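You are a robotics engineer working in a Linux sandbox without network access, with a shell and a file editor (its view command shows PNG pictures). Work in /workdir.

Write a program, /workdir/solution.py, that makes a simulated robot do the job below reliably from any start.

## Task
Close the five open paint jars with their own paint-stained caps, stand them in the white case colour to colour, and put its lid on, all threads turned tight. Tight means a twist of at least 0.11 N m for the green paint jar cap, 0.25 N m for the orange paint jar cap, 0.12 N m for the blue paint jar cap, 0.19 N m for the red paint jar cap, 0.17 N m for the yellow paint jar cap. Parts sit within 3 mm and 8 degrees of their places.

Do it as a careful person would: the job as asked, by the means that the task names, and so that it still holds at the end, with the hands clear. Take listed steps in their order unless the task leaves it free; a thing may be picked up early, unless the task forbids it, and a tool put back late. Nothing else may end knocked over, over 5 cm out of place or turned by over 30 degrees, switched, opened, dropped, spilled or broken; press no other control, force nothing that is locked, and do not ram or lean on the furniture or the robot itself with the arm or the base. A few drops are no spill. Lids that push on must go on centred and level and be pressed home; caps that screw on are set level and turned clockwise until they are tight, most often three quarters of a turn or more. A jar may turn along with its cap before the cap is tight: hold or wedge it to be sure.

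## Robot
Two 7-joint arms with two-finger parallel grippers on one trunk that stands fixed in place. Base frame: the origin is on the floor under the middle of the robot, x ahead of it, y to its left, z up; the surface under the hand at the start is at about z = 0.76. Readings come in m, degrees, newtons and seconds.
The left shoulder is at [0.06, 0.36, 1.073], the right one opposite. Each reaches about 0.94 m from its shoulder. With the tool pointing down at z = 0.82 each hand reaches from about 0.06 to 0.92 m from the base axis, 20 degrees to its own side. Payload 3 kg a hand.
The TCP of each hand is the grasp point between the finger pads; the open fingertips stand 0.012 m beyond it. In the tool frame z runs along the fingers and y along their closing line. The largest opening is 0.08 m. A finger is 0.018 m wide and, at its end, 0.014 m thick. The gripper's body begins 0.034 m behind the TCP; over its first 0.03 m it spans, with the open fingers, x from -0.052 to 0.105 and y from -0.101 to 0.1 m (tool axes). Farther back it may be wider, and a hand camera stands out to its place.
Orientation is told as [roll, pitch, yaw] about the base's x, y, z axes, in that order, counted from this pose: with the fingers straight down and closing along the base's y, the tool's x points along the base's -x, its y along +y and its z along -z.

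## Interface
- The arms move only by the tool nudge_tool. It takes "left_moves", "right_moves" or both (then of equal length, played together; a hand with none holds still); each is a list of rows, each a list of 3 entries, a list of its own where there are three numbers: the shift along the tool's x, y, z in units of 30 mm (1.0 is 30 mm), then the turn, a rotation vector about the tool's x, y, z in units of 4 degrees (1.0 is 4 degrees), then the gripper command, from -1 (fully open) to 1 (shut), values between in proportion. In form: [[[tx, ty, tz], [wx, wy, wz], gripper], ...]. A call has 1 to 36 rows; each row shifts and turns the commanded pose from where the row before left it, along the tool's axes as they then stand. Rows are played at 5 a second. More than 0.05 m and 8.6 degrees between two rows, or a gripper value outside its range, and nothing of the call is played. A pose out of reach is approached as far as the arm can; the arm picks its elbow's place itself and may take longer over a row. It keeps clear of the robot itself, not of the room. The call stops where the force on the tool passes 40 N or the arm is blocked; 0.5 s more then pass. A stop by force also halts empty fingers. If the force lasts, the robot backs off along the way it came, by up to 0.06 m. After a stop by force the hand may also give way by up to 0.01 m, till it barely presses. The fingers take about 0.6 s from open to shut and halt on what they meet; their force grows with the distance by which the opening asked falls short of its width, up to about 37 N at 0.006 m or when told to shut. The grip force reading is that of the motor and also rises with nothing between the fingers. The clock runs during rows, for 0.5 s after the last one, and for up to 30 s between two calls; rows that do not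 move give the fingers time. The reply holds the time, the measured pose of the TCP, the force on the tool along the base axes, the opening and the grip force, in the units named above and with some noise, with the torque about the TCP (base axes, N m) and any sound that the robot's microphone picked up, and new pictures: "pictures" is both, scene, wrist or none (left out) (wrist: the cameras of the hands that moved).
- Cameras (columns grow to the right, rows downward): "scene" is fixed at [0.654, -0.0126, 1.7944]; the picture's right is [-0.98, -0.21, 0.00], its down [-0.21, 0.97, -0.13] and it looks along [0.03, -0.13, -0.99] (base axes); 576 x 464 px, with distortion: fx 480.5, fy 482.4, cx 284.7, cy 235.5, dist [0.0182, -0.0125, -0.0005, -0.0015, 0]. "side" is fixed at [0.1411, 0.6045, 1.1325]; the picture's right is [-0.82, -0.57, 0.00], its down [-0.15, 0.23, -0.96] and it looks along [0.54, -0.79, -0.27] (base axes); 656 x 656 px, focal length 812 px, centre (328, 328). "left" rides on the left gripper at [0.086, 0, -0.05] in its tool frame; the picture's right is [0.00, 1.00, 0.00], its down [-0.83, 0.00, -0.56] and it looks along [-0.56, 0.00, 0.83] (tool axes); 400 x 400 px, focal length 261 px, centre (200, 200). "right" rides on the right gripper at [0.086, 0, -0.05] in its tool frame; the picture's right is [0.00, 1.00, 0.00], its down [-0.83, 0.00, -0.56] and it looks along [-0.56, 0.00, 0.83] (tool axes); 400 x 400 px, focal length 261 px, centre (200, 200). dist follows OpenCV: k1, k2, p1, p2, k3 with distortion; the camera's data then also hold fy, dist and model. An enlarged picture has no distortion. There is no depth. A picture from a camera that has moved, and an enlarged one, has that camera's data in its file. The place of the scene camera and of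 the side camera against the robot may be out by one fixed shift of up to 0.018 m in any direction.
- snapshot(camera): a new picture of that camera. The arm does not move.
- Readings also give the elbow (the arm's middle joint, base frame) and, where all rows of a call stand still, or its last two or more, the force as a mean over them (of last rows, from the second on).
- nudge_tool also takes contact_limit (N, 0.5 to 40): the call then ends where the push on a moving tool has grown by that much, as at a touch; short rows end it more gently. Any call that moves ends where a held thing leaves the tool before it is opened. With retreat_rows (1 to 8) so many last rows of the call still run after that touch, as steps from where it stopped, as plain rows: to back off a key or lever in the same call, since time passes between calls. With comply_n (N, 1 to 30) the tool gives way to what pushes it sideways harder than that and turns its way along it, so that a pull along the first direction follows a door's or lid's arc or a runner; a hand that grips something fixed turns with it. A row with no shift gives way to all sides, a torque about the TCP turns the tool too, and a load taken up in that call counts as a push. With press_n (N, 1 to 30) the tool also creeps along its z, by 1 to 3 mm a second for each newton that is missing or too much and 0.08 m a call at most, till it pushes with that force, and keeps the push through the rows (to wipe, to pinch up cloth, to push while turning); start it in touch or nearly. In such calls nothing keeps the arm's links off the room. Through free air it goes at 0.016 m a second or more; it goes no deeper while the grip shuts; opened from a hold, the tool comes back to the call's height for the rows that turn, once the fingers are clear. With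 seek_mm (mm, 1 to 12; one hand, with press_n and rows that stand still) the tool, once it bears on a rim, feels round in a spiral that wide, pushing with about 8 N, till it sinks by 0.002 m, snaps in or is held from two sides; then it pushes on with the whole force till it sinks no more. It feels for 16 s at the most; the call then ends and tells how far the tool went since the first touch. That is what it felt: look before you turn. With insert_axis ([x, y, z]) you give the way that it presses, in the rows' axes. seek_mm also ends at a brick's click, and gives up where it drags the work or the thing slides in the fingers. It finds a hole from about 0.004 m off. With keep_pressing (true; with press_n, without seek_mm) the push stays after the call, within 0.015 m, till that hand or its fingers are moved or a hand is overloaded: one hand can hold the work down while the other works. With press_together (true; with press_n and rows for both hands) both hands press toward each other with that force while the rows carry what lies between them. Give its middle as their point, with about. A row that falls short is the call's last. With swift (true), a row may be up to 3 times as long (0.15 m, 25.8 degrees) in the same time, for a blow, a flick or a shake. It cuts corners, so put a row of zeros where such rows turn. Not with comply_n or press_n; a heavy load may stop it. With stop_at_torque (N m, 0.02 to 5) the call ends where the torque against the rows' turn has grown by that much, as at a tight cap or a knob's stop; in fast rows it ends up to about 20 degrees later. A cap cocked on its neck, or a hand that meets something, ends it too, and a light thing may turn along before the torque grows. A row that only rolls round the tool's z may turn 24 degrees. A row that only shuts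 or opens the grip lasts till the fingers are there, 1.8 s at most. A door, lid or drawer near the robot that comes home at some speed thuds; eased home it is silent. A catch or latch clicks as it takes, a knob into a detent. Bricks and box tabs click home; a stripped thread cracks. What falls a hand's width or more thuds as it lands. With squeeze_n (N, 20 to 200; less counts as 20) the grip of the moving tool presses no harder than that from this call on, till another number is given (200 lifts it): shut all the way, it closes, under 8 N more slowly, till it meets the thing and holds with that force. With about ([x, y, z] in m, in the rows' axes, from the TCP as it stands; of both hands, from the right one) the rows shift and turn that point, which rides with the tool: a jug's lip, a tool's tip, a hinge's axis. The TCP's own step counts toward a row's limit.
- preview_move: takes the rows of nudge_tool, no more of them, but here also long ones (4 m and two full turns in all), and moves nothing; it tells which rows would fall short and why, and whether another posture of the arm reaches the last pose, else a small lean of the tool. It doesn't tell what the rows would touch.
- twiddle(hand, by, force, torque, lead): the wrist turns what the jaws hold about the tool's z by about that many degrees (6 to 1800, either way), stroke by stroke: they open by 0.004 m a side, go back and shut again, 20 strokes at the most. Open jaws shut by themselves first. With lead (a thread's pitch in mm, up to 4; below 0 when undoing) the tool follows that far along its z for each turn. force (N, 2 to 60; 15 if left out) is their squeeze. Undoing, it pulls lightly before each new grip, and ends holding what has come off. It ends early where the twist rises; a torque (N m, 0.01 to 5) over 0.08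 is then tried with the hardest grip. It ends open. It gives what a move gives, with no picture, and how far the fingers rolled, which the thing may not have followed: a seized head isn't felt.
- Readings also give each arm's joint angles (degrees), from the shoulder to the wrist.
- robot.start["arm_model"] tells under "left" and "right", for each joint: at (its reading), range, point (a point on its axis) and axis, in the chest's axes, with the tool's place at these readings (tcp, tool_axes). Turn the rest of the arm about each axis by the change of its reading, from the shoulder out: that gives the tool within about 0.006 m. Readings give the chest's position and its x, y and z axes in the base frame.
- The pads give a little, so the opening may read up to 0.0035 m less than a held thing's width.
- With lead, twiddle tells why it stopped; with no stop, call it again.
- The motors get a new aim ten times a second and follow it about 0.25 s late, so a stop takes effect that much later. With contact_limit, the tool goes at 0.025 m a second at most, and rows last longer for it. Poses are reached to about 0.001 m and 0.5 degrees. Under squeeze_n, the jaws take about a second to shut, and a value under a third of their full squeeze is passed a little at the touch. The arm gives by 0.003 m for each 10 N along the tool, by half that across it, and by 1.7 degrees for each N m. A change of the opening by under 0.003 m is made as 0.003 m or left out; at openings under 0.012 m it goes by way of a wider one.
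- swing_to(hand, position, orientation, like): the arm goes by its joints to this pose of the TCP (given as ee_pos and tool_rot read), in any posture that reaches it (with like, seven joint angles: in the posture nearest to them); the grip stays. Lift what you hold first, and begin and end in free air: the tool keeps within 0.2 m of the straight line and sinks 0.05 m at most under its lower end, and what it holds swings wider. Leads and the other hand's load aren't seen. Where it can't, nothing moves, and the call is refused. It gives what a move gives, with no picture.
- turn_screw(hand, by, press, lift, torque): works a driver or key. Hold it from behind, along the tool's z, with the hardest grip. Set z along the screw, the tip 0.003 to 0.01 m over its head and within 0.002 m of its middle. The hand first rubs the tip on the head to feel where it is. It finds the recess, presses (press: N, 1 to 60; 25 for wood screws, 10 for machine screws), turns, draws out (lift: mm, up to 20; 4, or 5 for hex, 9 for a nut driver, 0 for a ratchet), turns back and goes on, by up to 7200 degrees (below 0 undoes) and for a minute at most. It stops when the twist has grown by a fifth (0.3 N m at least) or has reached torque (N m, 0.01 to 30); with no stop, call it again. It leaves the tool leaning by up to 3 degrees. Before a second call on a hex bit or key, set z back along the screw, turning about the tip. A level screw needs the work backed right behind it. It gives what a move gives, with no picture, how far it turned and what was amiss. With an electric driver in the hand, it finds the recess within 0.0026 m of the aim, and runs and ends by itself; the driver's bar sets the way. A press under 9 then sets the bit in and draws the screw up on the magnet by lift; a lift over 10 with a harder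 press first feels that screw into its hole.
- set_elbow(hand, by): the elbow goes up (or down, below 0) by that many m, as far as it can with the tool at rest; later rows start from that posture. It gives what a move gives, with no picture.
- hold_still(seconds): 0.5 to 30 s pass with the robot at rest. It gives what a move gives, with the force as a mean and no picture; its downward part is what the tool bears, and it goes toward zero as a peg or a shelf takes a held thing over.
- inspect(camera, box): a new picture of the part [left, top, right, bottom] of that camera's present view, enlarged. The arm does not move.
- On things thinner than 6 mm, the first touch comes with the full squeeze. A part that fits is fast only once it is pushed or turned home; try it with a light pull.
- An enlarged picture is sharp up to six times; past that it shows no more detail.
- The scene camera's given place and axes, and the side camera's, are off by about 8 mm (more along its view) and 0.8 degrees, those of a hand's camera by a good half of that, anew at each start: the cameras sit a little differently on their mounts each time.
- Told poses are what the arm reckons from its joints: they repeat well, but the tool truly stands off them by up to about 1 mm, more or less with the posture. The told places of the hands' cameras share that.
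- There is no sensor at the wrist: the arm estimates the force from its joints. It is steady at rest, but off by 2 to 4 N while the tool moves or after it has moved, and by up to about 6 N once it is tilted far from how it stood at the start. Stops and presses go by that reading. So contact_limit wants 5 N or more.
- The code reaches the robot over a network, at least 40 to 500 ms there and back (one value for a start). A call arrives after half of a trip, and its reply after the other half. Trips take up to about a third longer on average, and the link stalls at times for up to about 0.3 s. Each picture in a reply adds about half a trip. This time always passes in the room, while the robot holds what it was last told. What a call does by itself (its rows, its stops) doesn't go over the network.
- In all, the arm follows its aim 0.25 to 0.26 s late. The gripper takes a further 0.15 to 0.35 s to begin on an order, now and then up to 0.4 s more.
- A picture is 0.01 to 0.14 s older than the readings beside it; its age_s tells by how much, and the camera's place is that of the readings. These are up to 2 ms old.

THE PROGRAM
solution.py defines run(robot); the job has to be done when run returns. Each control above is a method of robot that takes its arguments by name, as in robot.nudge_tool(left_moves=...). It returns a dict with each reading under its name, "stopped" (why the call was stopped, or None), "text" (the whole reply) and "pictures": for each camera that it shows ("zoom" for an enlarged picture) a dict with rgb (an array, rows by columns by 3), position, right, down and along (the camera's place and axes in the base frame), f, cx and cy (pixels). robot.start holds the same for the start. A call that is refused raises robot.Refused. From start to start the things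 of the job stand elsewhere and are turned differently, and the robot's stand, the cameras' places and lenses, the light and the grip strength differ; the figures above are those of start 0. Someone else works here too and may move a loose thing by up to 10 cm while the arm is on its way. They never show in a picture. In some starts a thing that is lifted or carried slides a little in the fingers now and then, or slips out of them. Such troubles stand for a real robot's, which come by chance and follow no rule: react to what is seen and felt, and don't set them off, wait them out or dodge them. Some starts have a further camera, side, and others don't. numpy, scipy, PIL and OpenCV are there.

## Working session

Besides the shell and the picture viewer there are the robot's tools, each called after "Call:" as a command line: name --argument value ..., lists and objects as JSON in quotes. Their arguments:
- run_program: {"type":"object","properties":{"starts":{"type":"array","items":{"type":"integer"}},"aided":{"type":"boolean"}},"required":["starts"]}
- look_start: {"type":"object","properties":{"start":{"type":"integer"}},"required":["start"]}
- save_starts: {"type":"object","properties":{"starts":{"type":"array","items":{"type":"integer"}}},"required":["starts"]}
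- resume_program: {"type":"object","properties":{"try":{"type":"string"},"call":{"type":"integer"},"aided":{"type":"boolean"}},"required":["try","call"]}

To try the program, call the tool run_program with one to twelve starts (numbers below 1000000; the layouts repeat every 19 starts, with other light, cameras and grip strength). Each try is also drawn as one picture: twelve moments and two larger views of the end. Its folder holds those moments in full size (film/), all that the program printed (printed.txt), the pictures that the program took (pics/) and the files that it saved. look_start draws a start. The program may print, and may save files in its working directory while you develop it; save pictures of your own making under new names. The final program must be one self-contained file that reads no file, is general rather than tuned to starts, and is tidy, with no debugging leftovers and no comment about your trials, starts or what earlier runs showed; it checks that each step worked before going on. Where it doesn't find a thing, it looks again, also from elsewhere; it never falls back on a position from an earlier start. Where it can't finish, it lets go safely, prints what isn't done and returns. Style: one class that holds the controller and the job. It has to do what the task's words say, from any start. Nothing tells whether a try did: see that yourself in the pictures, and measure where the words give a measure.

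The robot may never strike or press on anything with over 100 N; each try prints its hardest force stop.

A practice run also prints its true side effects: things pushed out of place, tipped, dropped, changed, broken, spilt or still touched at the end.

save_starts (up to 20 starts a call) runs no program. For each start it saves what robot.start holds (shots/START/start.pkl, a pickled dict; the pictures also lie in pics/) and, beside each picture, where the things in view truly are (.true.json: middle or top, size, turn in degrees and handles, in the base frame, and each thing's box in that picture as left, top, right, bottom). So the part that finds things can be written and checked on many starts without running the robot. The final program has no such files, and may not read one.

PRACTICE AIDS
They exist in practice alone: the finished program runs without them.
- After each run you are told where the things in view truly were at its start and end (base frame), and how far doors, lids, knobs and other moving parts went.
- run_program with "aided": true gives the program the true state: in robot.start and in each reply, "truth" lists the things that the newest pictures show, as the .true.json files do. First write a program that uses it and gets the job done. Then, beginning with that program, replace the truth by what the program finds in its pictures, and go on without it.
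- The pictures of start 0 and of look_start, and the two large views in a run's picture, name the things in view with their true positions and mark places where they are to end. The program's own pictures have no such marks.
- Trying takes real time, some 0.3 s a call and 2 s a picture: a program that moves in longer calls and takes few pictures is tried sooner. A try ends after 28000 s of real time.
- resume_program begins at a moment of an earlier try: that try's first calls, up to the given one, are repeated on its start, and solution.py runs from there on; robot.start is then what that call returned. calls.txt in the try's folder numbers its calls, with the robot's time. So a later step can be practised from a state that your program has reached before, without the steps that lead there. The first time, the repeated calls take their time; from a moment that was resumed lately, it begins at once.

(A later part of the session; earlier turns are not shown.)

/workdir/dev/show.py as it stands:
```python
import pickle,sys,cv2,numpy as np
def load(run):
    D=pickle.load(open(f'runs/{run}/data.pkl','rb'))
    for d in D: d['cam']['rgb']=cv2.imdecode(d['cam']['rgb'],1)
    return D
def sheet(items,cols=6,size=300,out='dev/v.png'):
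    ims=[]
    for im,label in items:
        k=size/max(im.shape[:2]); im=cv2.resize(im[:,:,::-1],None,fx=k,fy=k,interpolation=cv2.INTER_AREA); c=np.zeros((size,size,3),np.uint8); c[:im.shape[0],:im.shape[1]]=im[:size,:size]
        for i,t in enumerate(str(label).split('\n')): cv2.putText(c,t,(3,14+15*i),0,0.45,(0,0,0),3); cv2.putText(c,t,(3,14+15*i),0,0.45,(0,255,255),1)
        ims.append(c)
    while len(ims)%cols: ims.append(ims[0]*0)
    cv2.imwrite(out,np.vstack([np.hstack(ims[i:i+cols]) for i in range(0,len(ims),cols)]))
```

```bash
cd /workdir; sed -n 1,380p dev/job.py
```

```text
# ---------------------------------------------------------------- the robot and its job

class PaintJob:
    """Drives both arms through the job. A step that goes wrong raises RuntimeError."""

    def __init__(self, robot):
        self.robot = robot
        self.now = robot.start
        self.grip = {hand: -1.0 for hand in SIDE}
        self.camera = {hand: SimpleNamespace(place=LENS, axes=LENS_AXES, white=np.ones(3), support=0) for hand in SIDE}
        self.put_back = {}  # for each hand, the pose in which its load may be set down
        self.overviews = []
        self.jars, self.caps, self.wells = {}, {}, {}
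        self.case = self.lid = self.obstacles = None
        self.tight = set()
        self.lid_on = False
        self.chest = np.array(robot.start["chest position"])
        self.arms = robot.start["arm_model"]

    # ------------------------------------------------------------ kinematics

    def forward(self, hand, joints):
        """The tool's place and axes, and each joint's point and axis, at these joint angles."""
        arm = self.arms[hand]
        axes = np.array(arm["axis"]) / np.linalg.norm(arm["axis"], axis=1, keepdims=True)
        turns = Rotation.from_rotvec(axes * np.radians(np.subtract(joints, arm["at"]))[:, None]).as_matrix()
        R, shift, points, directions = np.eye(3), self.chest, [], []
        for point, axis, joint_turn in zip(np.array(arm["point"]), axes, turns):
            points.append(R @ point + shift)
            directions.append(R @ axis)
            shift, R = shift + R @ (point - joint_turn @ point), R @ joint_turn
        return R @ arm["tcp"] + shift, R @ np.transpose(arm["tool_axes"]), np.array(points), np.array(directions)

    def solve(self, hand, p, R, joints):
        """Joint angles near the given ones that reach the pose, or None."""
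        low, high = np.transpose(self.arms[hand]["range"])
        for _ in range(60):
            place, axes, points, directions = self.forward(hand, joints)
            error = np.r_[p - place, 0.3 * Rotation.from_matrix(R @ axes.T).as_rotvec()]
            if np.linalg.norm(error) < 3e-4:
                return np.array(joints, float)
            jacobian = np.r_[np.cross(directions, place - points).T, 0.3 * directions.T]
            change = np.degrees(jacobian.T @ np.linalg.solve(jacobian @ jacobian.T + 1e-4 * np.eye(6), error))
            joints = np.clip(joints + change * min(1, 15 / np.abs(change).max()), low + 5, high - 5)
        return None

    def shoulder(self, hand):
        return self.chest + [0.06, 0.36 * SIDE[hand], 0]

    def bearing(self, hand, p):
        offset = p - self.shoulder(hand)
        return np.degrees(np.arctan2(offset[1], offset[0]))

    def posture(self, hand, p, yaw, tilt=0):
        """Joint angles, elbow up, for a hand that points down; None if it is out of reach."""
        R = down(yaw, tilt)
        wrist = p - 0.207 * R[:, 2] - self.shoulder(hand)
        outward = wrist - R[:, 2] * (wrist @ R[:, 2])
        roll = SIDE[hand] * (yaw - self.bearing(hand, p))
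        if np.linalg.norm(wrist - 0.088 * outward / np.linalg.norm(outward)) > 0.712 or not -200 < roll < 110:
            return None
        return self.solve(hand, p, R, np.array([-SIDE[hand] * self.bearing(hand, p), 25, 0, 115, 0, 40, roll]))

    def pose(self, hand):
        return np.array(self.now[hand + "_ee_pos"]), turn("xyz", self.now[hand + "_tool_rot"]) @ TOOL_DOWN

    def angles(self, hand):
        """Yaw, counted with the wrist's whole turns, and tilt of a hand that points down."""
        R = self.pose(hand)[1]
        *joints, roll = self.now[hand + "_joint angles"]
        unrolled = self.forward(hand, joints + [0])[1]
        rough = np.degrees(np.arctan2(-unrolled[0, 1], unrolled[1, 1])) + SIDE[hand] * roll
        return rough + wrap(np.degrees(np.arctan2(-R[0, 1], R[1, 1])) - rough), np.degrees(np.arctan2(R[2, 0], -R[2, 2]))

    # ------------------------------------------------------------ motion

    def nudge(self, hand, rows, **options):
        """Play rows of shift (m) and turn (degrees) in tool axes; tells why they were stopped."""
        for first in range(0, len(rows), 36):
            moves = [[np.divide(shift, 0.03).tolist(), np.divide(rotation, 4).tolist(), self.grip[hand]]
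                     for shift, rotation in rows[first:first + 36]]
            self.now = self.robot.nudge_tool(**{hand + "_moves": moves}, **options)
            if self.now["stopped"]:
                return self.now["stopped"]
        return None

    def follow(self, hand, poses, **options):
        poses = [self.pose(hand)] + poses
        return self.nudge(hand, [((b - a) @ A, turn_between(A, B)) for (a, A), (b, B) in zip(poses, poses[1:])], **options)

    def line(self, hand, p, R, step):
        start, axes = self.pose(hand)
        rotation = turn_between(axes, axes if R is None else R)
        count = int(max(np.linalg.norm(p - start) / step, np.linalg.norm(rotation) / 7)) + 1
        return [(start + (p - start) * t, axes @ Rotation.from_rotvec(rotation * t, degrees=True).as_matrix())
                for t in np.arange(1, count + 1) / count]

    def arrive(self, hand, poses):
        """Follow poses through free air, and make sure that the hand ends at the last one."""
        p, R = poses[-1]
        for tolerance in (0.0012, 0.005):
            stopped = self.follow(hand, poses)
            if stopped:
                raise RuntimeError(f"the {hand} hand was stopped: {stopped}")
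            place, axes = self.pose(hand)
            if max(np.linalg.norm(place - p), 0.0015 * np.linalg.norm(turn_between(axes, R))) < tolerance:
                return
            poses = self.line(hand, p, R, 0.03)
        raise RuntimeError(f"the {hand} hand did not reach its place")

    def move(self, hand, p, R=None):
        self.arrive(hand, self.line(hand, p, R, 0.03))

    def travel(self, hand, p, yaw, tilt=0, height=CRUISE):
        """Go up to the given height, across while turning, and down."""
        here, goal = np.r_[self.pose(hand)[0], self.angles(hand)], np.r_[p, yaw, tilt]
        if distance(here, goal) < 0.025 and np.abs(goal - here)[3:].max() < 5:
            height = 0
        poses = []
        for corner in (np.r_[here[:2], max(here[2], height), here[3:]], np.r_[goal[:2], max(goal[2], height), goal[3:]], goal):
            count = int(np.ceil(max(np.linalg.norm((corner - here)[:3]) / 0.035, np.linalg.norm((corner - here)[3:]) / 7.3)))
            poses += [(state[:3], down(*state[3:])) for state in np.linspace(here, corner, count + 1)[1:]]
            here = corner
        self.arrive(hand, poses or [(p, down(yaw, tilt))])

    def swing(self, hand, p, R, like):
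        """Change to another posture, if need be by way of a place farther up and out."""
        for outward, upward in ((0, 0), (0.05, 0.04), (0.12, 0.08), (0, 0.12)):
            place = p + [0, SIDE[hand] * outward, upward]
            joints = self.solve(hand, place, R, np.array(like, float))
            try:
                self.now = self.robot.swing_to(
                    hand=hand, position=place.tolist(), like=[float(angle) for angle in (like if joints is None else joints)],
                    orientation=Rotation.from_matrix(R @ TOOL_DOWN).as_euler("xyz", degrees=True).tolist())
            except self.robot.Refused:
                continue
            if self.now["stopped"]:
                raise RuntimeError(f"the {hand} hand was stopped: {self.now['stopped']}")
            if upward:
                self.move(hand, p, R)
            return
        raise RuntimeError(f"the {hand} arm finds no way to its next posture")

    def swing_upright(self, hand, p, yaw):
        self.swing(hand, p, down(yaw), self.posture(hand, p, yaw))

    def park(self, hand):
        p, yaw = np.array([0.4, 0.36 * SIDE[hand], TABLE + 0.22]), 0 if hand == "left" else 70
        if self.pose(hand)[1][2, 2] > -0.6:
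            self.swing_upright(hand, p, yaw)
        elif distance(self.pose(hand)[0], p) > 0.05:
            self.travel(hand, p, yaw, height=CRUISE + 0.02)

    def feel(self, hand, p, R=None):
        """Go slowly toward a place until the tool touches something; tells how far short it stopped."""
        self.follow(hand, self.line(hand, p, R, 0.004), contact_limit=6)
        return np.linalg.norm(self.pose(hand)[0] - p)

    def lower(self, hand, p, R, tolerance=0.003):
        """Lower a load that should come to rest with the tool at p; tells whether it did."""
        for _ in range(2):
            self.feel(hand, p - 0.007 * UP, R)
            height = self.pose(hand)[0][2] - p[2]
            if height < tolerance:
                return height > -0.005
            self.move(hand, at(p, p[2] + height + 0.003), R)
        return False

    def width(self, hand):
        return self.now[hand + "_gripper_width"]

    def jaws(self, hand, width, **options):
        self.grip[hand] = float(np.clip(1 - width / 0.04, -1, 1))
        self.nudge(hand, [([0, 0, 0], [0, 0, 0])], **options)

    def clasp(self, hand, size, squeeze):
        """Shut the jaws on a thing of that size."""
        self.jaws(hand, 0, squeeze_n=squeeze)
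        if not -0.005 < self.width(hand) - size < 0.003:
            self.jaws(hand, size + 0.012)
            raise RuntimeError(f"the {hand} hand did not get hold of its part")

    def holds(self, hand):
        return self.grip[hand] > 0.9 and self.width(hand) > 0.008

    def release(self, hand, rise=0.06):
        """Open a little and draw straight up."""
        self.jaws(hand, self.width(hand) + 0.014)
        self.move(hand, self.pose(hand)[0] + rise * UP)

    # ------------------------------------------------------------ looking

    def shoot(self, hand, point=None, half=None):
        """A picture of a hand's camera: the whole view, or enlarged to `half` m round a point."""
        p, R = self.pose(hand)
        if point is None:
            return self.robot.snapshot(camera=hand)["pictures"][hand], p, self.width(hand)
        whole = self.robot_view[hand]
        d = ((point - p) @ R - self.camera[hand].place) @ self.camera[hand].axes
        size = np.array(whole["rgb"].shape[1::-1])
        reach = np.clip(whole["f"] * half / d[2], size.min() / 12, size.min() / 2 - 1)
        middle = np.clip([whole["cx"], whole["cy"]] + whole["f"] * d[:2] / d[2], reach, size - reach)
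        return self.robot.inspect(camera=hand, box=np.r_[middle - reach, middle + reach].tolist())["pictures"]["zoom"], p, self.width(hand)

    @property
    def robot_view(self):
        return self.robot.start["pictures"]

    def look(self, hand, point=None, half=None):
        return make_view(self.shoot(hand, point, half), self.camera[hand])

    def aim(self, hand, point, span, attitudes):
        """Point the camera at a place from `span` m away, with the first yaw and tilt that can be reached."""
        for yaw, tilt in attitudes:
            p = point - down(yaw, tilt) @ (span * LENS_AXES[:, 2] + LENS)
            if self.posture(hand, p, yaw, tilt) is not None:
                self.travel(hand, p, yaw, tilt, CRUISE + 0.02)
                return True
        return False

    def sweep(self, hand, spot, yaw):
        """Picture the table round a spot: one whole view, then four enlarged ones."""
        if not self.aim(hand, spot, 0.37, [(yaw, 25), (yaw, 12), (yaw, 0), (0, 0)]):
            return []
        return [self.shoot(hand)] + [self.shoot(hand, spot + [x, y, 0.015], 0.1) for x in (-0.07, 0.07) for y in (-0.07, 0.07)]

    @staticmethod
    def spots(hand, shift=0.0):
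        """Middles of the squares that cover a hand's share of the table."""
        squares = [(0.52, 0.22), (0.8, 0.22)] if hand == "left" else [(0.52, -0.34), (0.52, -0.06), (0.8, -0.06), (0.8, -0.34)]
        return [np.array([x + shift, y + shift, TABLE]) for x, y in squares]

    def known(self, *but):
        things = [*self.jars.values(), *self.caps.values(), self.case, self.lid]
        return [thing for thing in things if thing is not None and not any(thing is other for other in but)]

    def is_new(self, seen, thing=None):
        """Whether a sighting is none of the other things that are known."""
        return all(gap(seen.p, other) > 0.003 for other in self.known(thing))

    def survey(self):
        """Find all parts; while some are missing, look again from other places."""
        pictures = {hand: [self.robot_view[hand]] for hand in SIDE}
        jars, caps, cases, lids = [], [], [], []
        for shift, yaw in ((0, 0), (0.06, 30), (-0.07, -30)):
            for hand in SIDE:
                sweeps = [shots for shots in (self.sweep(hand, spot, yaw) for spot in self.spots(hand, shift)) if shots]
                if hand == "left" or shift:
                    self.park(hand)
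                pictures[hand] += [shots[0][0] for shots in sweeps]
                self.camera[hand] = max(self.camera[hand], calibrate(pictures[hand]), key=lambda camera: camera.support)
                for shots in sweeps:
                    whole, *tiles = [make_view(shot, self.camera[hand]) for shot in shots]
                    self.overviews.append(whole)
                    cases += sightings(whole, make_thing("case", filled={}), 1)
                    lids += sightings(whole, make_thing("lid"), 3)
                    for tile in tiles:
                        jars += sightings(tile, make_thing("open jar"))
                        caps += [seen for size in ("red", "blue") for seen in sightings(tile, make_thing("cap, mouth up", size))]
            self.jars, self.caps, self.lid = {}, {}, None
            self.case = max(cases, key=lambda seen: seen.support, default=None)
            self.jars = sort_by_colour(filter(self.is_new, jars))
            self.caps = sort_by_colour(filter(self.is_new, caps))
            self.lid = max(filter(self.is_new, lids), key=lambda seen: seen.support, default=None)
            if len(self.known()) == 2 * len(HUE) + 2 and min(camera.support for camera in self.camera.values()) > 0.6:
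                return
            self.park("right")

    def matches(self, view, thing, count=8):
        return [seen for seen in sightings(view, thing, count) if not seen.paint or mismatch(seen.paint, thing.colour) < 1]

    def search(self, thing, kinds):
        """Find a thing anew, in one of these kinds: round its last place first, then all over the table."""
        nearest = "left" if thing.p[1] > 0.12 else "right"
        places = [(nearest, at(thing.p, TABLE), yaw) for yaw in (0, -60 * SIDE[nearest])]
        places += sorted(((hand, spot, 0) for hand in SIDE for spot in self.spots(hand, -0.05)), key=lambda place: distance(place[1], thing.p))
        for hand, spot, yaw in places:
            self.park("left" if hand == "right" else "right")
            self.jaws(hand, 0.08)
            views = [make_view(shot, self.camera[hand]) for shot in self.sweep(hand, spot, yaw)]
            found = [seen for view in (views[:1] if any(model(thing).core) else views[1:]) for kind in kinds
                     for seen in self.matches(view, altered(thing, kind=kind)) if self.is_new(seen, thing)]
            if found:
                vars(thing).update(vars(max(found, key=lambda seen: seen.support)))
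                self.park(hand)
                return
        raise RuntimeError(f"the {thing.colour or 'paint'} {thing.kind} is not to be seen")

    def measure(self, hand, thing):
        """Measure a round thing from close by; it has to be near its known place."""
        view = self.look(hand, thing.p + model(thing).height / 2 * UP, 0.042)
        found = [seen for seen in self.matches(view, thing, 4) if distance(seen.p, thing.p) < 0.018]
        if not found:
            raise RuntimeError(f"the {thing.colour} {thing.kind} is not where it was")
        thing.p = found[0].p

    def hover(self, hand, thing, offset, yaw, tilt=0, height=CRUISE):
        """Bring the tool to an offset from a round thing, and measure the thing from there."""
        for _ in range(3):
            aimed = thing.p
            self.travel(hand, aimed + offset, yaw, tilt, height)
            self.measure(hand, thing)
            if distance(aimed, thing.p) < 0.006:
                return
        raise RuntimeError(f"the {thing.colour} {thing.kind} does not stay in its place")

    def measure_aloft(self, hand, thing, top, R, spread, frame):
        """Place of the top and axes of a cap or closed jar in the air, starting from a guess."""
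        shape = model(thing)
        view = self.look(hand, top - R[:, 2] * shape.height / 2, 0.03 + shape.height / 3)
        lift = np.r_[0, 0, shape.height - CAP_HEIGHT / 2, 0, 0, 0]
        p, R, support = fit([view], lambda eye: shape.outline(eye + lift[:3]) - lift, top - R[:, 2] * CAP_HEIGHT / 2, R, spread, frame=frame)
        if support < 0.5:
            raise RuntimeError(f"the {thing.colour} {thing.kind} is not in the fingers as it should be")
        return p + R[:, 2] * CAP_HEIGHT / 2, R

    def check_load(self, hand, thing):
        """The foot of the held cap or closed jar, as an offset from the tool; it has to hang straight."""
        p, R = self.pose(hand)
        if not self.holds(hand):
            raise RuntimeError(f"the {thing.colour} {thing.kind} has left the fingers")
        top, axes = self.measure_aloft(hand, thing, p - 0.001 * UP, np.eye(3), [0.003, 0.001, 0.003, 1.5, 7, 0], R)
        if axes[2, 2] < np.cos(np.radians(4.5)) or distance(top, p) > 0.004:
            raise RuntimeError(f"the {thing.colour} {thing.kind} has slid in the fingers")
        return top - model(thing).height * UP - p

    def measure_box(self, hand, thing, yaw):
        """Measure the case or its lid across and along its length; the hand ends above it with that yaw."""
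        self.aim(hand, thing.p + 0.02 * UP, 0.22, [(yaw + 90, 15), (yaw - 90, 15), (yaw + 90, 0), (yaw - 90, 0)])
        across = self.look(hand)
        found = [seen for seen in sightings(across, thing, 3) if distance(seen.p, thing.p) < 0.02]
        if not found:
            raise RuntimeError(f"the {thing.kind} is not where it was")
        yaw += wrap(heading(found[0].R) - yaw, 180)
        R = turn("z", heading(thing.R) + wrap(yaw - heading(thing.R), 180))
        halves = [self.look(hand, found[0].p + side * 0.06 * R[:, 0] + 0.03 * UP, 0.065) for side in (-1, 1)]
        outline = model(thing).outline
        p, R, _ = fit(halves, outline, found[0].p, R, [0.002, 0.002, 0, 0, 0, 1], 0.0005)
        self.travel(hand, at(p, TABLE + 0.14), yaw)
        thing.p, thing.R, support = fit([self.look(hand)], outline, p, R, [0, 0.002, 0, 0, 0, 0.7], 0.0006, R)
        if support < 0.3:
            raise RuntimeError(f"the {thing.kind} is not where it was")
        return yaw + wrap(heading(thing.R) - yaw, 180)

    # ------------------------------------------------------------ planning

    def free_spot(self, wish, points, *but):
        """The place near the wished one where these points round it have the most room on the table."""
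        grid = table_grid([0.45, -0.05], 0.4, 0.005)
        room = bare_table(self.overviews, grid)
        for thing in self.known(*but):
            room = np.minimum(room, gap(grid, thing))
        room = np.min([np.roll(room, (-round(y / 0.005), -round(x / 0.005)), (0, 1)) for x, y in points], 0)
        offset = np.abs(grid[..., :2] - wish)
        score = np.minimum(room, 0.06) - 0.1 * np.linalg.norm(offset, axis=2) - (offset > [0.07, 0.1]).any(2)
        return grid[np.unravel_index(score.argmax(), score.shape)]

    def station(self, *but):
        """Where the hands meet: between the shoulders, with room for the left hand's camera beside it."""
        return self.free_spot([0.4, -0.03], [(0, 0), (0, 0.06), (0, 0.11)], *but)

    def study(self):
        """Look at the loose caps from several sides, and map what stands round them."""
        views = list(self.overviews)
        groups = []
        for cap in self.caps.values():
            group = next((group for group in groups if distance(group[0], cap.p) < 0.11), None)
            if group is None:
                groups.append([cap.p])
            else:
                group.append(cap.p)
        self.jaws("right", 0.08)
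        self.obstacles = []
        for middle in (np.mean(group, 0) for group in groups):
            for attitudes in ([(-70, 5), (-50, 5), (-35, 0)], [(0, 10), (0, 0)], [(90, 5), (110, 15), (130, 20)], [(180, 10), (180, 20), (180, 35)]):
                if self.aim("right", middle, 0.26, attitudes):
                    views.append(self.look("right"))
            self.obstacles.append((middle, obstacle_field(views, middle, self.known())))
```

```bash
cd /workdir; sed -n 381,740p dev/job.py; cat dev/dbg.py; cat dev/mk.sh; cat dev/g.py
```

```text
    @staticmethod
    def cap_grip(tilt, yaw):
        """Where the tool stands from the foot of a cap to take it with the fingertips just off the table."""
        angle = np.radians(tilt)
        forward = down(yaw)[:, 0]
        return (0.0025 + 0.012 * np.cos(angle) + 0.009 * np.sin(angle)) * UP - 0.004 * np.sin(angle) * forward

    def cap_grips(self, cap, others):
        """Ways to take a cap: yaw, tilt, the room to fixed things and the room to each of the other caps."""
        field = min(self.obstacles, key=lambda entry: distance(entry[0], cap.p))[1]
        hand_points = np.vstack([finger_points(2 * CAP_RADIUS[cap.colour] + 0.006), body_points()])
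        body = hand_points[:, 2] < -0.033
        grips = []
        for yaw, tilt in itertools.product(range(-90, 221, 10), range(0, 41 if cap.kind == "cap, mouth up" else 1, 5)):
            p = cap.p + self.cap_grip(tilt, yaw)
            if self.posture("right", p, yaw, tilt) is not None:
                points = p + hand_points @ down(yaw, tilt).T
                room = min(field(points).min(), points[body, 2].min() - TABLE - 0.008, 0.012 - 2e-5 * abs(tilt - 15) - 2e-6 * abs(yaw - 90),
                           *[2 * gap(points, thing).min() for thing in self.known(*self.caps.values())])
                grips.append((yaw, tilt, room, {other.colour: 2 * gap(points, other).min() for other in others}))
        return grips

    def plan_cap(self, colours):
        """The cap to take next, with the yaw and tilt for it, so that the tightest grip of all has the most room."""
        caps = [self.caps[colour] for colour in colours]
        if not self.obstacles or any(min(distance(middle, cap.p) for middle, _ in self.obstacles) > 0.075 for cap in caps):
            self.study()
        grips = {cap.colour: self.cap_grips(cap, [other for other in self.caps.values() if other is not cap]) for cap in caps}
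        plans = []
        for order in itertools.permutations(colour for colour in colours if grips[colour]):
            best = [max((min([room] + [rooms[other] for other in rooms if other not in order[:i]]), yaw, tilt)
                        for yaw, tilt, room, rooms in grips[colour]) for i, colour in enumerate(order)]
            if best:
                plans.append((sorted(room for room, _, _ in best), order[0], *best[0][1:]))
        if not plans:
            raise RuntimeError("the caps that are left are out of reach")
        return max(plans)[1:]

    def plan_jar(self, jar, height, wish=90):
        """The hand and the yaw with which a jar is best taken at that height."""
        fingers, p = finger_points(0.044), jar.p + height * UP
        for hand in ("right", "left"):
            options = [(min(0.012, *[gap(p + fingers @ down(yaw).T, other).min() for other in self.known(jar)])
                        - 1e-5 * abs(yaw + SIDE[hand] * wish), yaw)
                       for yaw in range(-180, 181, 10) if self.posture(hand, p, yaw) is not None]
            if options:
                return hand, max(options)[1]
        raise RuntimeError(f"the {jar.colour} jar is out of reach")

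    # ------------------------------------------------------------ steps of the job

    def take(self, hand, thing, offset, yaw, tilt=0, opening=0.014, squeeze=HARD):
        """Take a round thing from above, with the tool at an offset from its foot."""
        size = 2 * model(thing).radius
        self.jaws(hand, size + opening)
        self.hover(hand, thing, offset + 0.04 * UP, yaw, tilt)
        p = thing.p + offset
        self.move(hand, p + 0.025 * UP, down(yaw, tilt))
        if self.feel(hand, p, down(yaw, tilt)) > 0.003:
            raise RuntimeError(f"the fingers met something beside the {thing.colour} {thing.kind}")
        self.put_back[hand] = (p, yaw, tilt)
        self.clasp(hand, size, squeeze)

    def set_down(self, hand, p, yaw, tilt=0):
        """Carry a load low over the other parts to a free place, stand it there and let go."""
        self.travel(hand, p + 0.02 * UP, yaw, tilt, p[2] + 0.06 if p[0] < 0.7 else CRUISE)
        self.lower(hand, p, down(yaw, tilt))
        held = self.holds(hand)
        self.release(hand, 0.04)
        if not held:
            raise RuntimeError(f"the {hand} hand has lost its part")

    def make_room(self, jar):
        """Stand a jar elsewhere if the right hand can't reach it or has no room to turn round it."""
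        p = jar.p + 0.044 * UP
        circle = p + arc(CAP_RADIUS[jar.colour] + 0.014, -0.012)[:, :3]
        if (self.posture("right", p + 0.06 * UP, self.bearing("right", p) + 180) is not None
                and all(gap(circle, other).min() > 0 for other in self.known(jar))):
            return
        height = 0.022 if jar.kind == "open jar" else 0.04
        hand, yaw = self.plan_jar(jar, height)
        self.park("left" if hand == "right" else "right")
        spot = self.free_spot([0.42, -0.22], [(0, 0)])
        self.take(hand, jar, height * UP, yaw)
        jar.p = spot
        self.put_back[hand] = (spot + height * UP, -90 * SIDE[hand], 0)
        self.set_down(hand, *self.put_back[hand])
        self.park(hand)

    def turn_over(self, cap, yaw, tilt):
        """Pass a cap that lies mouth up from the right hand to the left, which lays it mouth down."""
        size, station = 2 * CAP_RADIUS[cap.colour], self.station(cap)
        offset = self.cap_grip(tilt, yaw)
        self.take("right", cap, offset, yaw, tilt, 0.007, GENTLE)
        top = -offset @ down(yaw, tilt)
        self.travel("right", station + [0.05, -0.12, 0.17], 90, min(tilt, 20))
        cap.p = station
        self.put_back["right"] = (station + self.cap_grip(tilt, 90), 90, tilt)

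        meeting = station + [0, 0.006, 0.155]
        offering, taking = turn("x", 90) @ down(90, tilt), turn("x", -90) @ TOOL_DOWN
        self.swing("right", meeting - offering @ top + 0.03 * UP, offering, [20, 5, 10, 158, 112, 60, -160])
        self.move("right", meeting - offering @ top, offering)
        self.jaws("left", size + 0.014)
        self.swing("left", meeting + [0, 0.075, 0.05], taking, [8, 17, 25, 152, 121, 78, -83])
        self.move("left", meeting + [0, 0.034, 0], taking)
        if not self.holds("right"):
            raise RuntimeError(f"the {cap.colour} cap has left the fingers")
        axes = turn("x", -90)
        top, seen = self.measure_aloft("left", altered(cap, kind="cap"), meeting, axes, [0.002, 0.003, 0.004, 6, 0, 1.5], np.eye(3))
        taking = seen @ axes.T @ taking
        self.move("left", top + 0.02 * seen[:, 2], taking)
        if self.feel("left", top + 0.002 * seen[:, 2], taking) > 0.003:
            raise RuntimeError(f"the left hand met something beside the {cap.colour} cap")
        self.clasp("left", size, GENTLE)
        self.jaws("right", size + 0.014)
        self.put_back["left"] = (station + (CAP_HEIGHT + 0.002) * UP, 0, 0)
        self.move("right", self.pose("right")[0] + [0, -0.07, 0])
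        self.park("right")
        self.swing_upright("left", station + 0.14 * UP, 0)
        self.set_down("left", *self.put_back["left"])
        cap.kind = "cap"
        self.park("left")

    def screw_on(self, jar, cap, yaw):
        """Set the cap on its jar, or take it where it sits there, and turn it most of the way home."""
        start = self.bearing("right", jar.p) + 180
        if cap is None:
            self.take("right", jar, (CLOSED_HEIGHT + 0.002) * UP, start)
        else:
            self.take("right", cap, self.cap_grip(0, 0) - 0.001 * UP, yaw)
            self.hover("right", jar, 0.085 * UP, start, height=TABLE + 0.085)
            p = jar.p + (CLOSED_HEIGHT - CAP_HEIGHT + THREAD_PITCH) * UP - self.check_load("right", cap)
            self.move("right", p + 0.02 * UP, down(start))
            if not self.lower("right", p, down(start)):
                raise RuntimeError(f"the {jar.colour} cap did not go onto its jar")
            jar.kind = "closed jar"
            del self.caps[jar.colour]
        self.nudge("right", [([0, 0, 0], [0, 0, 12])] * 23, press_n=15)
        p, (yaw, _) = self.pose("right")[0], self.angles("right")
        jar.p = at(p, TABLE)
        self.put_back["right"] = (p, yaw, 0)

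    def tighten(self, jar):
        """Hold the jar in the left hand and turn its cap until the twist, felt as the give of the left wrist, stays high."""
        home, size, station = self.put_back["right"][0], 2 * CAP_RADIUS[jar.colour], self.station()
        self.put_back["right"] = (home, 70, 0)
        self.travel("right", station + 0.155 * UP, 140, height=TABLE + 0.11)
        waist = self.pose("right")[0] + self.check_load("right", jar) + 0.012 * UP
        holding = turn("xy", [-90, -90]) @ TOOL_DOWN
        self.jaws("left", 0.05)
        self.swing("left", waist + [0, 0.12, 0.07], holding, [9, 24, 24, 150, 120, 78, -178])
        self.move("left", waist + [0, 0.03, 0], holding)
        if self.feel("left", waist + [0, 0.001, 0], holding) > 0.003:
            raise RuntimeError(f"the left hand met something beside the {jar.colour} jar")
        self.clasp("left", 0.03, HARD)
        rest = self.pose("left")[1]

        twists = []
        for step in range(20):
            if self.angles("right")[0] < 45:
                self.jaws("right", size + 0.008)
                self.nudge("right", [([0, 0, 0], [0, 0, -20])] * 5)
                self.clasp("right", size, HARD)
            self.nudge("right", [([0, 0, THREAD_PITCH / 72], [0, 0, 5])] * 5)
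            twists.append(-(rest @ turn_between(rest, self.pose("left")[1]))[2] / WRIST_GIVE)
            if step >= 4 and sum(twist > max(0.3, 1.3 * TWIST[jar.colour]) for twist in twists[-3:]) >= 2:
                self.tight.add(jar.colour)
                break

        self.jaws("left", 0.05)
        self.move("left", waist + [0, 0.08, 0], holding)
        self.move("left", waist + [0, 0.16, 0.07], holding)
        self.park("left")
        self.set_down("right", *self.put_back["right"])
        if jar.colour not in self.tight:
            raise RuntimeError(f"the {jar.colour} cap did not come tight")

    def close_jar(self, colour, yaw, tilt):
        jar, cap = self.jars[colour], self.caps.get(colour)
        self.make_room(jar)
        if cap is not None and cap.kind == "cap, mouth up":
            self.turn_over(cap, yaw, tilt)
            yaw = 150
        self.screw_on(jar, cap, yaw)
        self.tighten(jar)

    def read_wells(self):
        """Measure the case, and tell by the rings of its empty wells which colour goes where."""
        case = self.case
        self.jaws("right", 0.08)
        yaw = heading(case.R) % 180
        self.aim("right", case.p + 0.018 * UP, 0.22, [(yaw - 90, 20), (yaw + 90, 20), (yaw, 20)])
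        view = self.look("right", case.p + 0.018 * UP, 0.115)
        case.p, case.R, support = fit([view], model(case).outline, case.p, case.R, [0.005, 0.005, 0, 0, 0, 2], 0.0006)
        wells = [make_thing("well", p=case.p + x * case.R[:, 0], x=x, support=support) for x in WELLS if x not in case.filled]
        wells = sort_by_colour([altered(well, paint=paint_seen(view, well)) for well in wells])
        if support < 0.4 or len(wells) + len(case.filled) < len(WELLS):
            raise RuntimeError("the case is not where it was")
        self.wells = {colour: well.x for colour, well in wells.items()}

    def stow(self, jar):
        case = self.case
        if not self.wells:
            self.read_wells()
        if self.plan_jar(jar, 0.04)[0] != "right":
            self.make_room(jar)
        self.take("right", jar, 0.04 * UP, self.plan_jar(jar, 0.04)[1])
        x, yaw = self.wells[jar.colour], heading(case.R) % 180
        well = make_thing("well", jar.colour, case.p + x * case.R[:, 0])
        for _ in range(2):
            self.hover("right", well, 0.105 * UP, yaw, height=TABLE + 0.105)
            p = well.p + WELL_FLOOR * UP - self.check_load("right", jar)
            self.move("right", p + 0.03 * UP, down(yaw))
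            if self.lower("right", p, down(yaw), 0.004):
                break
        else:
            raise RuntimeError(f"the {jar.colour} jar did not go into its well")
        self.release("right", 0.05)
        view = self.look("right", well.p + 0.03 * UP, 0.045)
        shape = model(jar)
        p, _, support = fit([view], shape.outline, well.p + WELL_FLOOR * UP, np.eye(3), [0.002, 0.002, 0, 0, 0, 0])
        jar.p = well.p
        if support < 0.3 or distance(p, well.p) > 0.004:
            raise RuntimeError(f"the {jar.colour} jar does not stand in its well")
        case.p = well.p - x * case.R[:, 0]
        case.filled[x] = jar.colour
        del self.jars[jar.colour]

    def put_lid_on(self):
        case, lid = self.case, self.lid
        grip = 0.037 * UP
        hand = "left" if all(self.posture("left", thing.p + 0.1 * UP, -90) is not None for thing in (case, lid)) else "right"
        self.park("left" if hand == "right" else "right")
        self.jaws(hand, 0.08)
        middle = -90 * SIDE[hand]
        case_yaw = self.measure_box(hand, case, middle + wrap(heading(case.R) - middle, 180))
        middle = (middle + case_yaw) / 2
        yaw = self.measure_box(hand, lid, middle + wrap(heading(lid.R) - middle, 180))
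        self.move(hand, lid.p + grip + 0.03 * UP, down(yaw))
        if self.feel(hand, lid.p + grip, down(yaw)) > 0.003:
            raise RuntimeError("the fingers met something beside the lid")
        self.put_back[hand] = (lid.p + grip, yaw, 0)
        self.clasp(hand, 0.054, GENTLE)
        p = case.p + grip + LID_SEAT * UP
        self.travel(hand, p + 0.055 * UP, case_yaw, height=p[2] + 0.055)
        if not (self.holds(hand) and self.lower(hand, p, down(case_yaw))):
            raise RuntimeError("the lid did not go onto the case")
        self.nudge(hand, [([0, 0, 0], [0, 0, 0])] * 10, press_n=14)
        self.release(hand, 0.08)
        lid.p, lid.R = case.p, case.R
        self.check_lid(hand, case_yaw)

    def check_lid(self, hand, yaw):
        """Make sure that the lid sits level on the case, and over its middle."""
        case = self.case
        self.jaws(hand, 0.08)
        self.aim(hand, case.p + 0.02 * UP, 0.22, [(yaw + 90, 15), (yaw - 90, 15), (yaw + 90, 0), (yaw - 90, 0)])
        seat = case.p + LID_SEAT * UP
        halves = [self.look(hand, seat + side * 0.06 * case.R[:, 0] + 0.03 * UP, 0.065) for side in (-1, 1)]
        p, R, support = fit(halves, model(self.lid).outline, seat, case.R, [0.003, 0.003, 0.003, 0, 2, 1.5], 0.0005, case.R)
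        if support < 0.3 or distance(p, seat) > 0.006 or p[2] > seat[2] + 0.005 or abs(R[2, 0]) > 0.04:
            raise RuntimeError("the lid does not sit on the case")
        self.lid_on = True

    # ------------------------------------------------------------ the whole job

    def clear_hands(self):
        """Stand what the hands hold on the table, and draw both arms back."""
        if all(map(self.holds, SIDE)):
            self.jaws("left", 0.05)
        for hand in sorted(SIDE, key=self.holds):
            p, R = self.pose(hand)
            level = R[2, 2] > -0.6
            if self.holds(hand):
                place, yaw, tilt = self.put_back[hand]
                if level:
                    self.swing_upright(hand, at(p, CRUISE + 0.02), -45 * SIDE[hand])
                self.set_down(hand, place, yaw, tilt)
            elif level:
                self.jaws(hand, 0.05)
                self.move(hand, p + [0, 0.08 * SIDE[hand], 0])
                self.move(hand, p + [0, 0.14 * SIDE[hand], 0.07])
            self.park(hand)

    def attempt(self, step, *refind):
        """Do a step; after a mishap, clear the hands and find these things anew. Tells whether it worked."""
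        try:
            step()
            return True
        except (RuntimeError, self.robot.Refused) as mishap:
            print(f"{self.now['time']:.0f} s: {mishap}")
        for mend in [self.clear_hands] * 2 + [lambda thing=thing: self.refind(thing) for thing in refind]:
            try:
                mend()
            except (RuntimeError, self.robot.Refused) as mishap:
                print(f"{self.now['time']:.0f} s: {mishap}")
        return False

    def refind(self, thing):
        colour = thing.colour
        if thing is self.jars.get(colour):
            self.search(thing, ["closed jar"] if colour in self.tight else ["open jar", "closed jar"])
            if thing.kind == "closed jar":
                self.caps.pop(colour, None)
            else:
                cap = self.caps.setdefault(colour, make_thing("cap", colour, thing.p))
                self.search(cap, ["cap, mouth up", "cap"])
        elif thing is self.case:
            R = thing.R
            self.search(thing, ["case"])
            thing.R = turn("z", heading(R) + wrap(heading(thing.R) - heading(R), 180))
        elif thing is self.lid:
            self.search(thing, ["lid"])

    def close_jars(self):
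        tries = {colour: 0 for colour in self.jars if colour in self.caps}
        while True:
            colours = [colour for colour in tries if colour not in self.tight and tries[colour] < 4]
            if not colours:
                return
            started = [colour for colour in colours if colour not in self.caps]
            colour, yaw, tilt = (started[0], 0, 0) if started else self.plan_cap(colours)
            tries[colour] += 1
            self.attempt(lambda: self.close_jar(colour, yaw, tilt), self.jars[colour])

    def stow_jars(self):
        if self.case is None or not any(self.attempt(self.read_wells, self.case) for _ in range(3)):
            return
        toward_camera = np.sign(down(heading(self.case.R) % 180)[:, 0] @ self.case.R[:, 0])
        for colour in sorted(self.tight, key=lambda colour: toward_camera * self.wells[colour]):
            jar = self.jars[colour]
            any(self.attempt(lambda: self.stow(jar), self.case, jar) for _ in range(4))

    def run(self):
        self.attempt(self.survey)
        self.attempt(self.close_jars)
        self.attempt(self.stow_jars)
        stowed = list(self.case.filled.values()) if self.case else []
        if len(stowed) == len(HUE) and self.lid is not None:
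            any(self.attempt(self.put_lid_on, self.case, self.lid) for _ in range(4))
        self.attempt(self.clear_hands)
        undone = ([f"the {colour} jar is not closed tight" for colour in HUE if colour not in self.tight]
                  + [f"the {colour} jar is not in the case" for colour in HUE if colour not in stowed]
                  + ["the lid is not on"] * (not self.lid_on))
        print("Not done: " + "; ".join(undone) + "." if undone else "Done: the jars are closed tight, in the case and under the lid.")


def run(robot):
    PaintJob(robot).run()


# ---- debug tail
import pickle, time, traceback, sys, inspect as _insp
_log = open('log.txt', 'w'); _shots = []; _T = {}; _job = [None]
np.set_printoptions(precision=4, suppress=True, linewidth=200)
def L(*a): print('%6.1f' % _job[0].now['time'], *a, file=_log, flush=True)
def _where(n=4): return '<'.join(f.function for f in _insp.stack(0)[2:] if f.function not in ('w', '<lambda>', '<genexpr>', '<listcomp>', 'attempt', 'run', '<module>', 'look', 'nudge', 'follow', 'arrive'))[:70]
class _Spy:
    def __init__(s, r): s.r = r; s.start = r.start; s.Refused = r.Refused; s.n = 0
    def __getattr__(s, name):
        def w(**kw):
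            s.n += 1
            try: o = getattr(s.r, name)(**kw)
            except s.Refused as e: L('REFUSED', name, _where(), e); raise
            for x in o.get('truth') or []: _T[x['name']] = x
            if o.get('stopped') and 'changed by as much' not in o['stopped']: L('STOP', s.n, _where(), o['stopped'])
            for k in o:
                if 'sound' in k: L('SOUND', s.n, _where(), o[k]); print('SOUND', o.get('time'), o[k])
            return o
        return w
_fit = fit
def fit(views, outline, p, R, spread, grain=0.0004, frame=np.eye(3)):
    r = _fit(views, outline, p, R, spread, grain, frame)
    w = _insp.stack(0)[1].function
    if w != 'sightings': L('  fit', w, 'moved', ((r[0] - p) @ frame * 1000).round(1), 'turn', (Rotation.from_matrix(r[1] @ R.T).as_rotvec(degrees=True) @ frame).round(1), 'sup %.2f' % r[2])
    return r
def _name(t): return f"{t.colour or ''} {t.kind} {t.p[:2].round(4)}"
class Dbg(PaintJob):
    def shoot(s, hand, point=None, half=None):
        shot = super().shoot(hand, point, half); c = dict(shot[0]); c['rgb'] = cv2.imencode('.png', c['rgb'])[1]
        _shots.append(dict(tag=_where(), h=hand, cam=c, p=shot[1], w=shot[2], t=s.now['time'], n=s.robot.n, T={k: v for k, v in _T.items() if 'paint' in k})); return shot
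    def survey(s):
        t = time.process_time(); super().survey(); L('survey cpu %.0f' % (time.process_time() - t))
        for x in s.known(): L('  found', _name(x), round(heading(x.R)), '%.2f' % x.support, x.paint and np.round(x.paint, 2))
    def measure(s, hand, thing):
        p = thing.p; super().measure(hand, thing); L('  measure', _name(thing), ((thing.p - p) * 1000).round(1))
    def matches(s, view, thing, count=8):
        r = super().matches(view, thing, count)
        if r: L('  match', [(x.kind, x.p[:2].round(3).tolist(), round(x.support, 2), x.paint and round(mismatch(x.paint, x.colour), 2)) for x in r[:3]])
        return r
    def feel(s, hand, p, R=None):
        r = super().feel(hand, p, R); L('  feel', _where()[:22], hand, 'short %.1f' % (r * 1000), s.pose(hand)[0], bool(s.now['stopped'])); return r
    def clasp(s, hand, size, squeeze):
        try: super().clasp(hand, size, squeeze)
        finally: L('  clasp', hand, size, s.width(hand), s.now[hand + '_grip_force'])
    def nudge(s, hand, rows, **o):
        r = super().nudge(hand, rows, **o)
        if _insp.stack(0)[1].function == 'tighten': R = s.pose('left')[1]; L('  twist yawR %.0f left %.2f' % (s.angles('right')[0], np.degrees(np.arctan2(R[1, 1], R[0, 1]))), s.now['right_wrist_force'])
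        return r
    def plan_cap(s, colours):
        t = time.process_time(); r = super().plan_cap(colours); L('plan', r, 'cpu %.0f' % (time.process_time() - t)); return r
    def attempt(s, step, *refind):
        def w():
            try: step()
            except Exception as e: L('MISHAP', s.robot.n, e, [f.name for f in traceback.extract_tb(e.__traceback__)][1:]); raise
        return super().attempt(w, *refind)
for _n in ('turn_over', 'screw_on', 'tighten', 'stow', 'put_lid_on', 'search', 'clear_hands', 'study', 'read_wells'):
    def _mk(n):
        def w(s, *a, **k):
            L(n.upper(), 'call', s.robot.n, *[_name(x) if isinstance(x, SimpleNamespace) else x for x in a]); return getattr(PaintJob, n)(s, *a, **k)
        return w
    setattr(Dbg, _n, _mk(_n))
def run(robot):
    j = _job[0] = Dbg(_Spy(robot))
    try: j.run()
    finally: pickle.dump(dict(shots=_shots, camera={h: vars(c) for h, c in j.camera.items()}), open('data.pkl', 'wb'))
cd /workdir; cat dev/top.py dev/job.py > dev/sol.py; if [ "$1" = final ]; then cp dev/sol.py solution.py; else cat dev/sol.py dev/dbg.py $1 > solution.py; fi; python -m py_compile solution.py && wc -l solution.py
import sys,pickle,time,warnings; sys.path.insert(0,'/workdir/dev'); warnings.filterwarnings('ignore')
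from sol import *
from show import sheet
np.set_printoptions(precision=2,suppress=True,linewidth=170)
def load(run):
    D=pickle.load(open(f'/workdir/runs/{run}/data.pkl','rb')); C={h:SimpleNamespace(**c) for h,c in D['camera'].items()}
    def mk(d):
        c=dict(d['cam']); c['rgb']=cv2.imdecode(c['rgb'],1); return make_view((c,d['p'],d['w']),C[d['h']])
    for d in D['shots']: d['view']=lambda d=d: mk(d)
    return D['shots']
def draw(view,thing,col=(0,255,0),im=None):
    im=view.rgb.copy() if im is None else im
    sh=model(thing).outline((view.origin-thing.p)@thing.R); uv=project(view,thing.p+sh[:,:3]@thing.R.T)
    for u in uv: cv2.circle(im,(int(u[0]*8),int(u[1]*8)),5,col,-1,cv2.LINE_AA,3)
    return im
```

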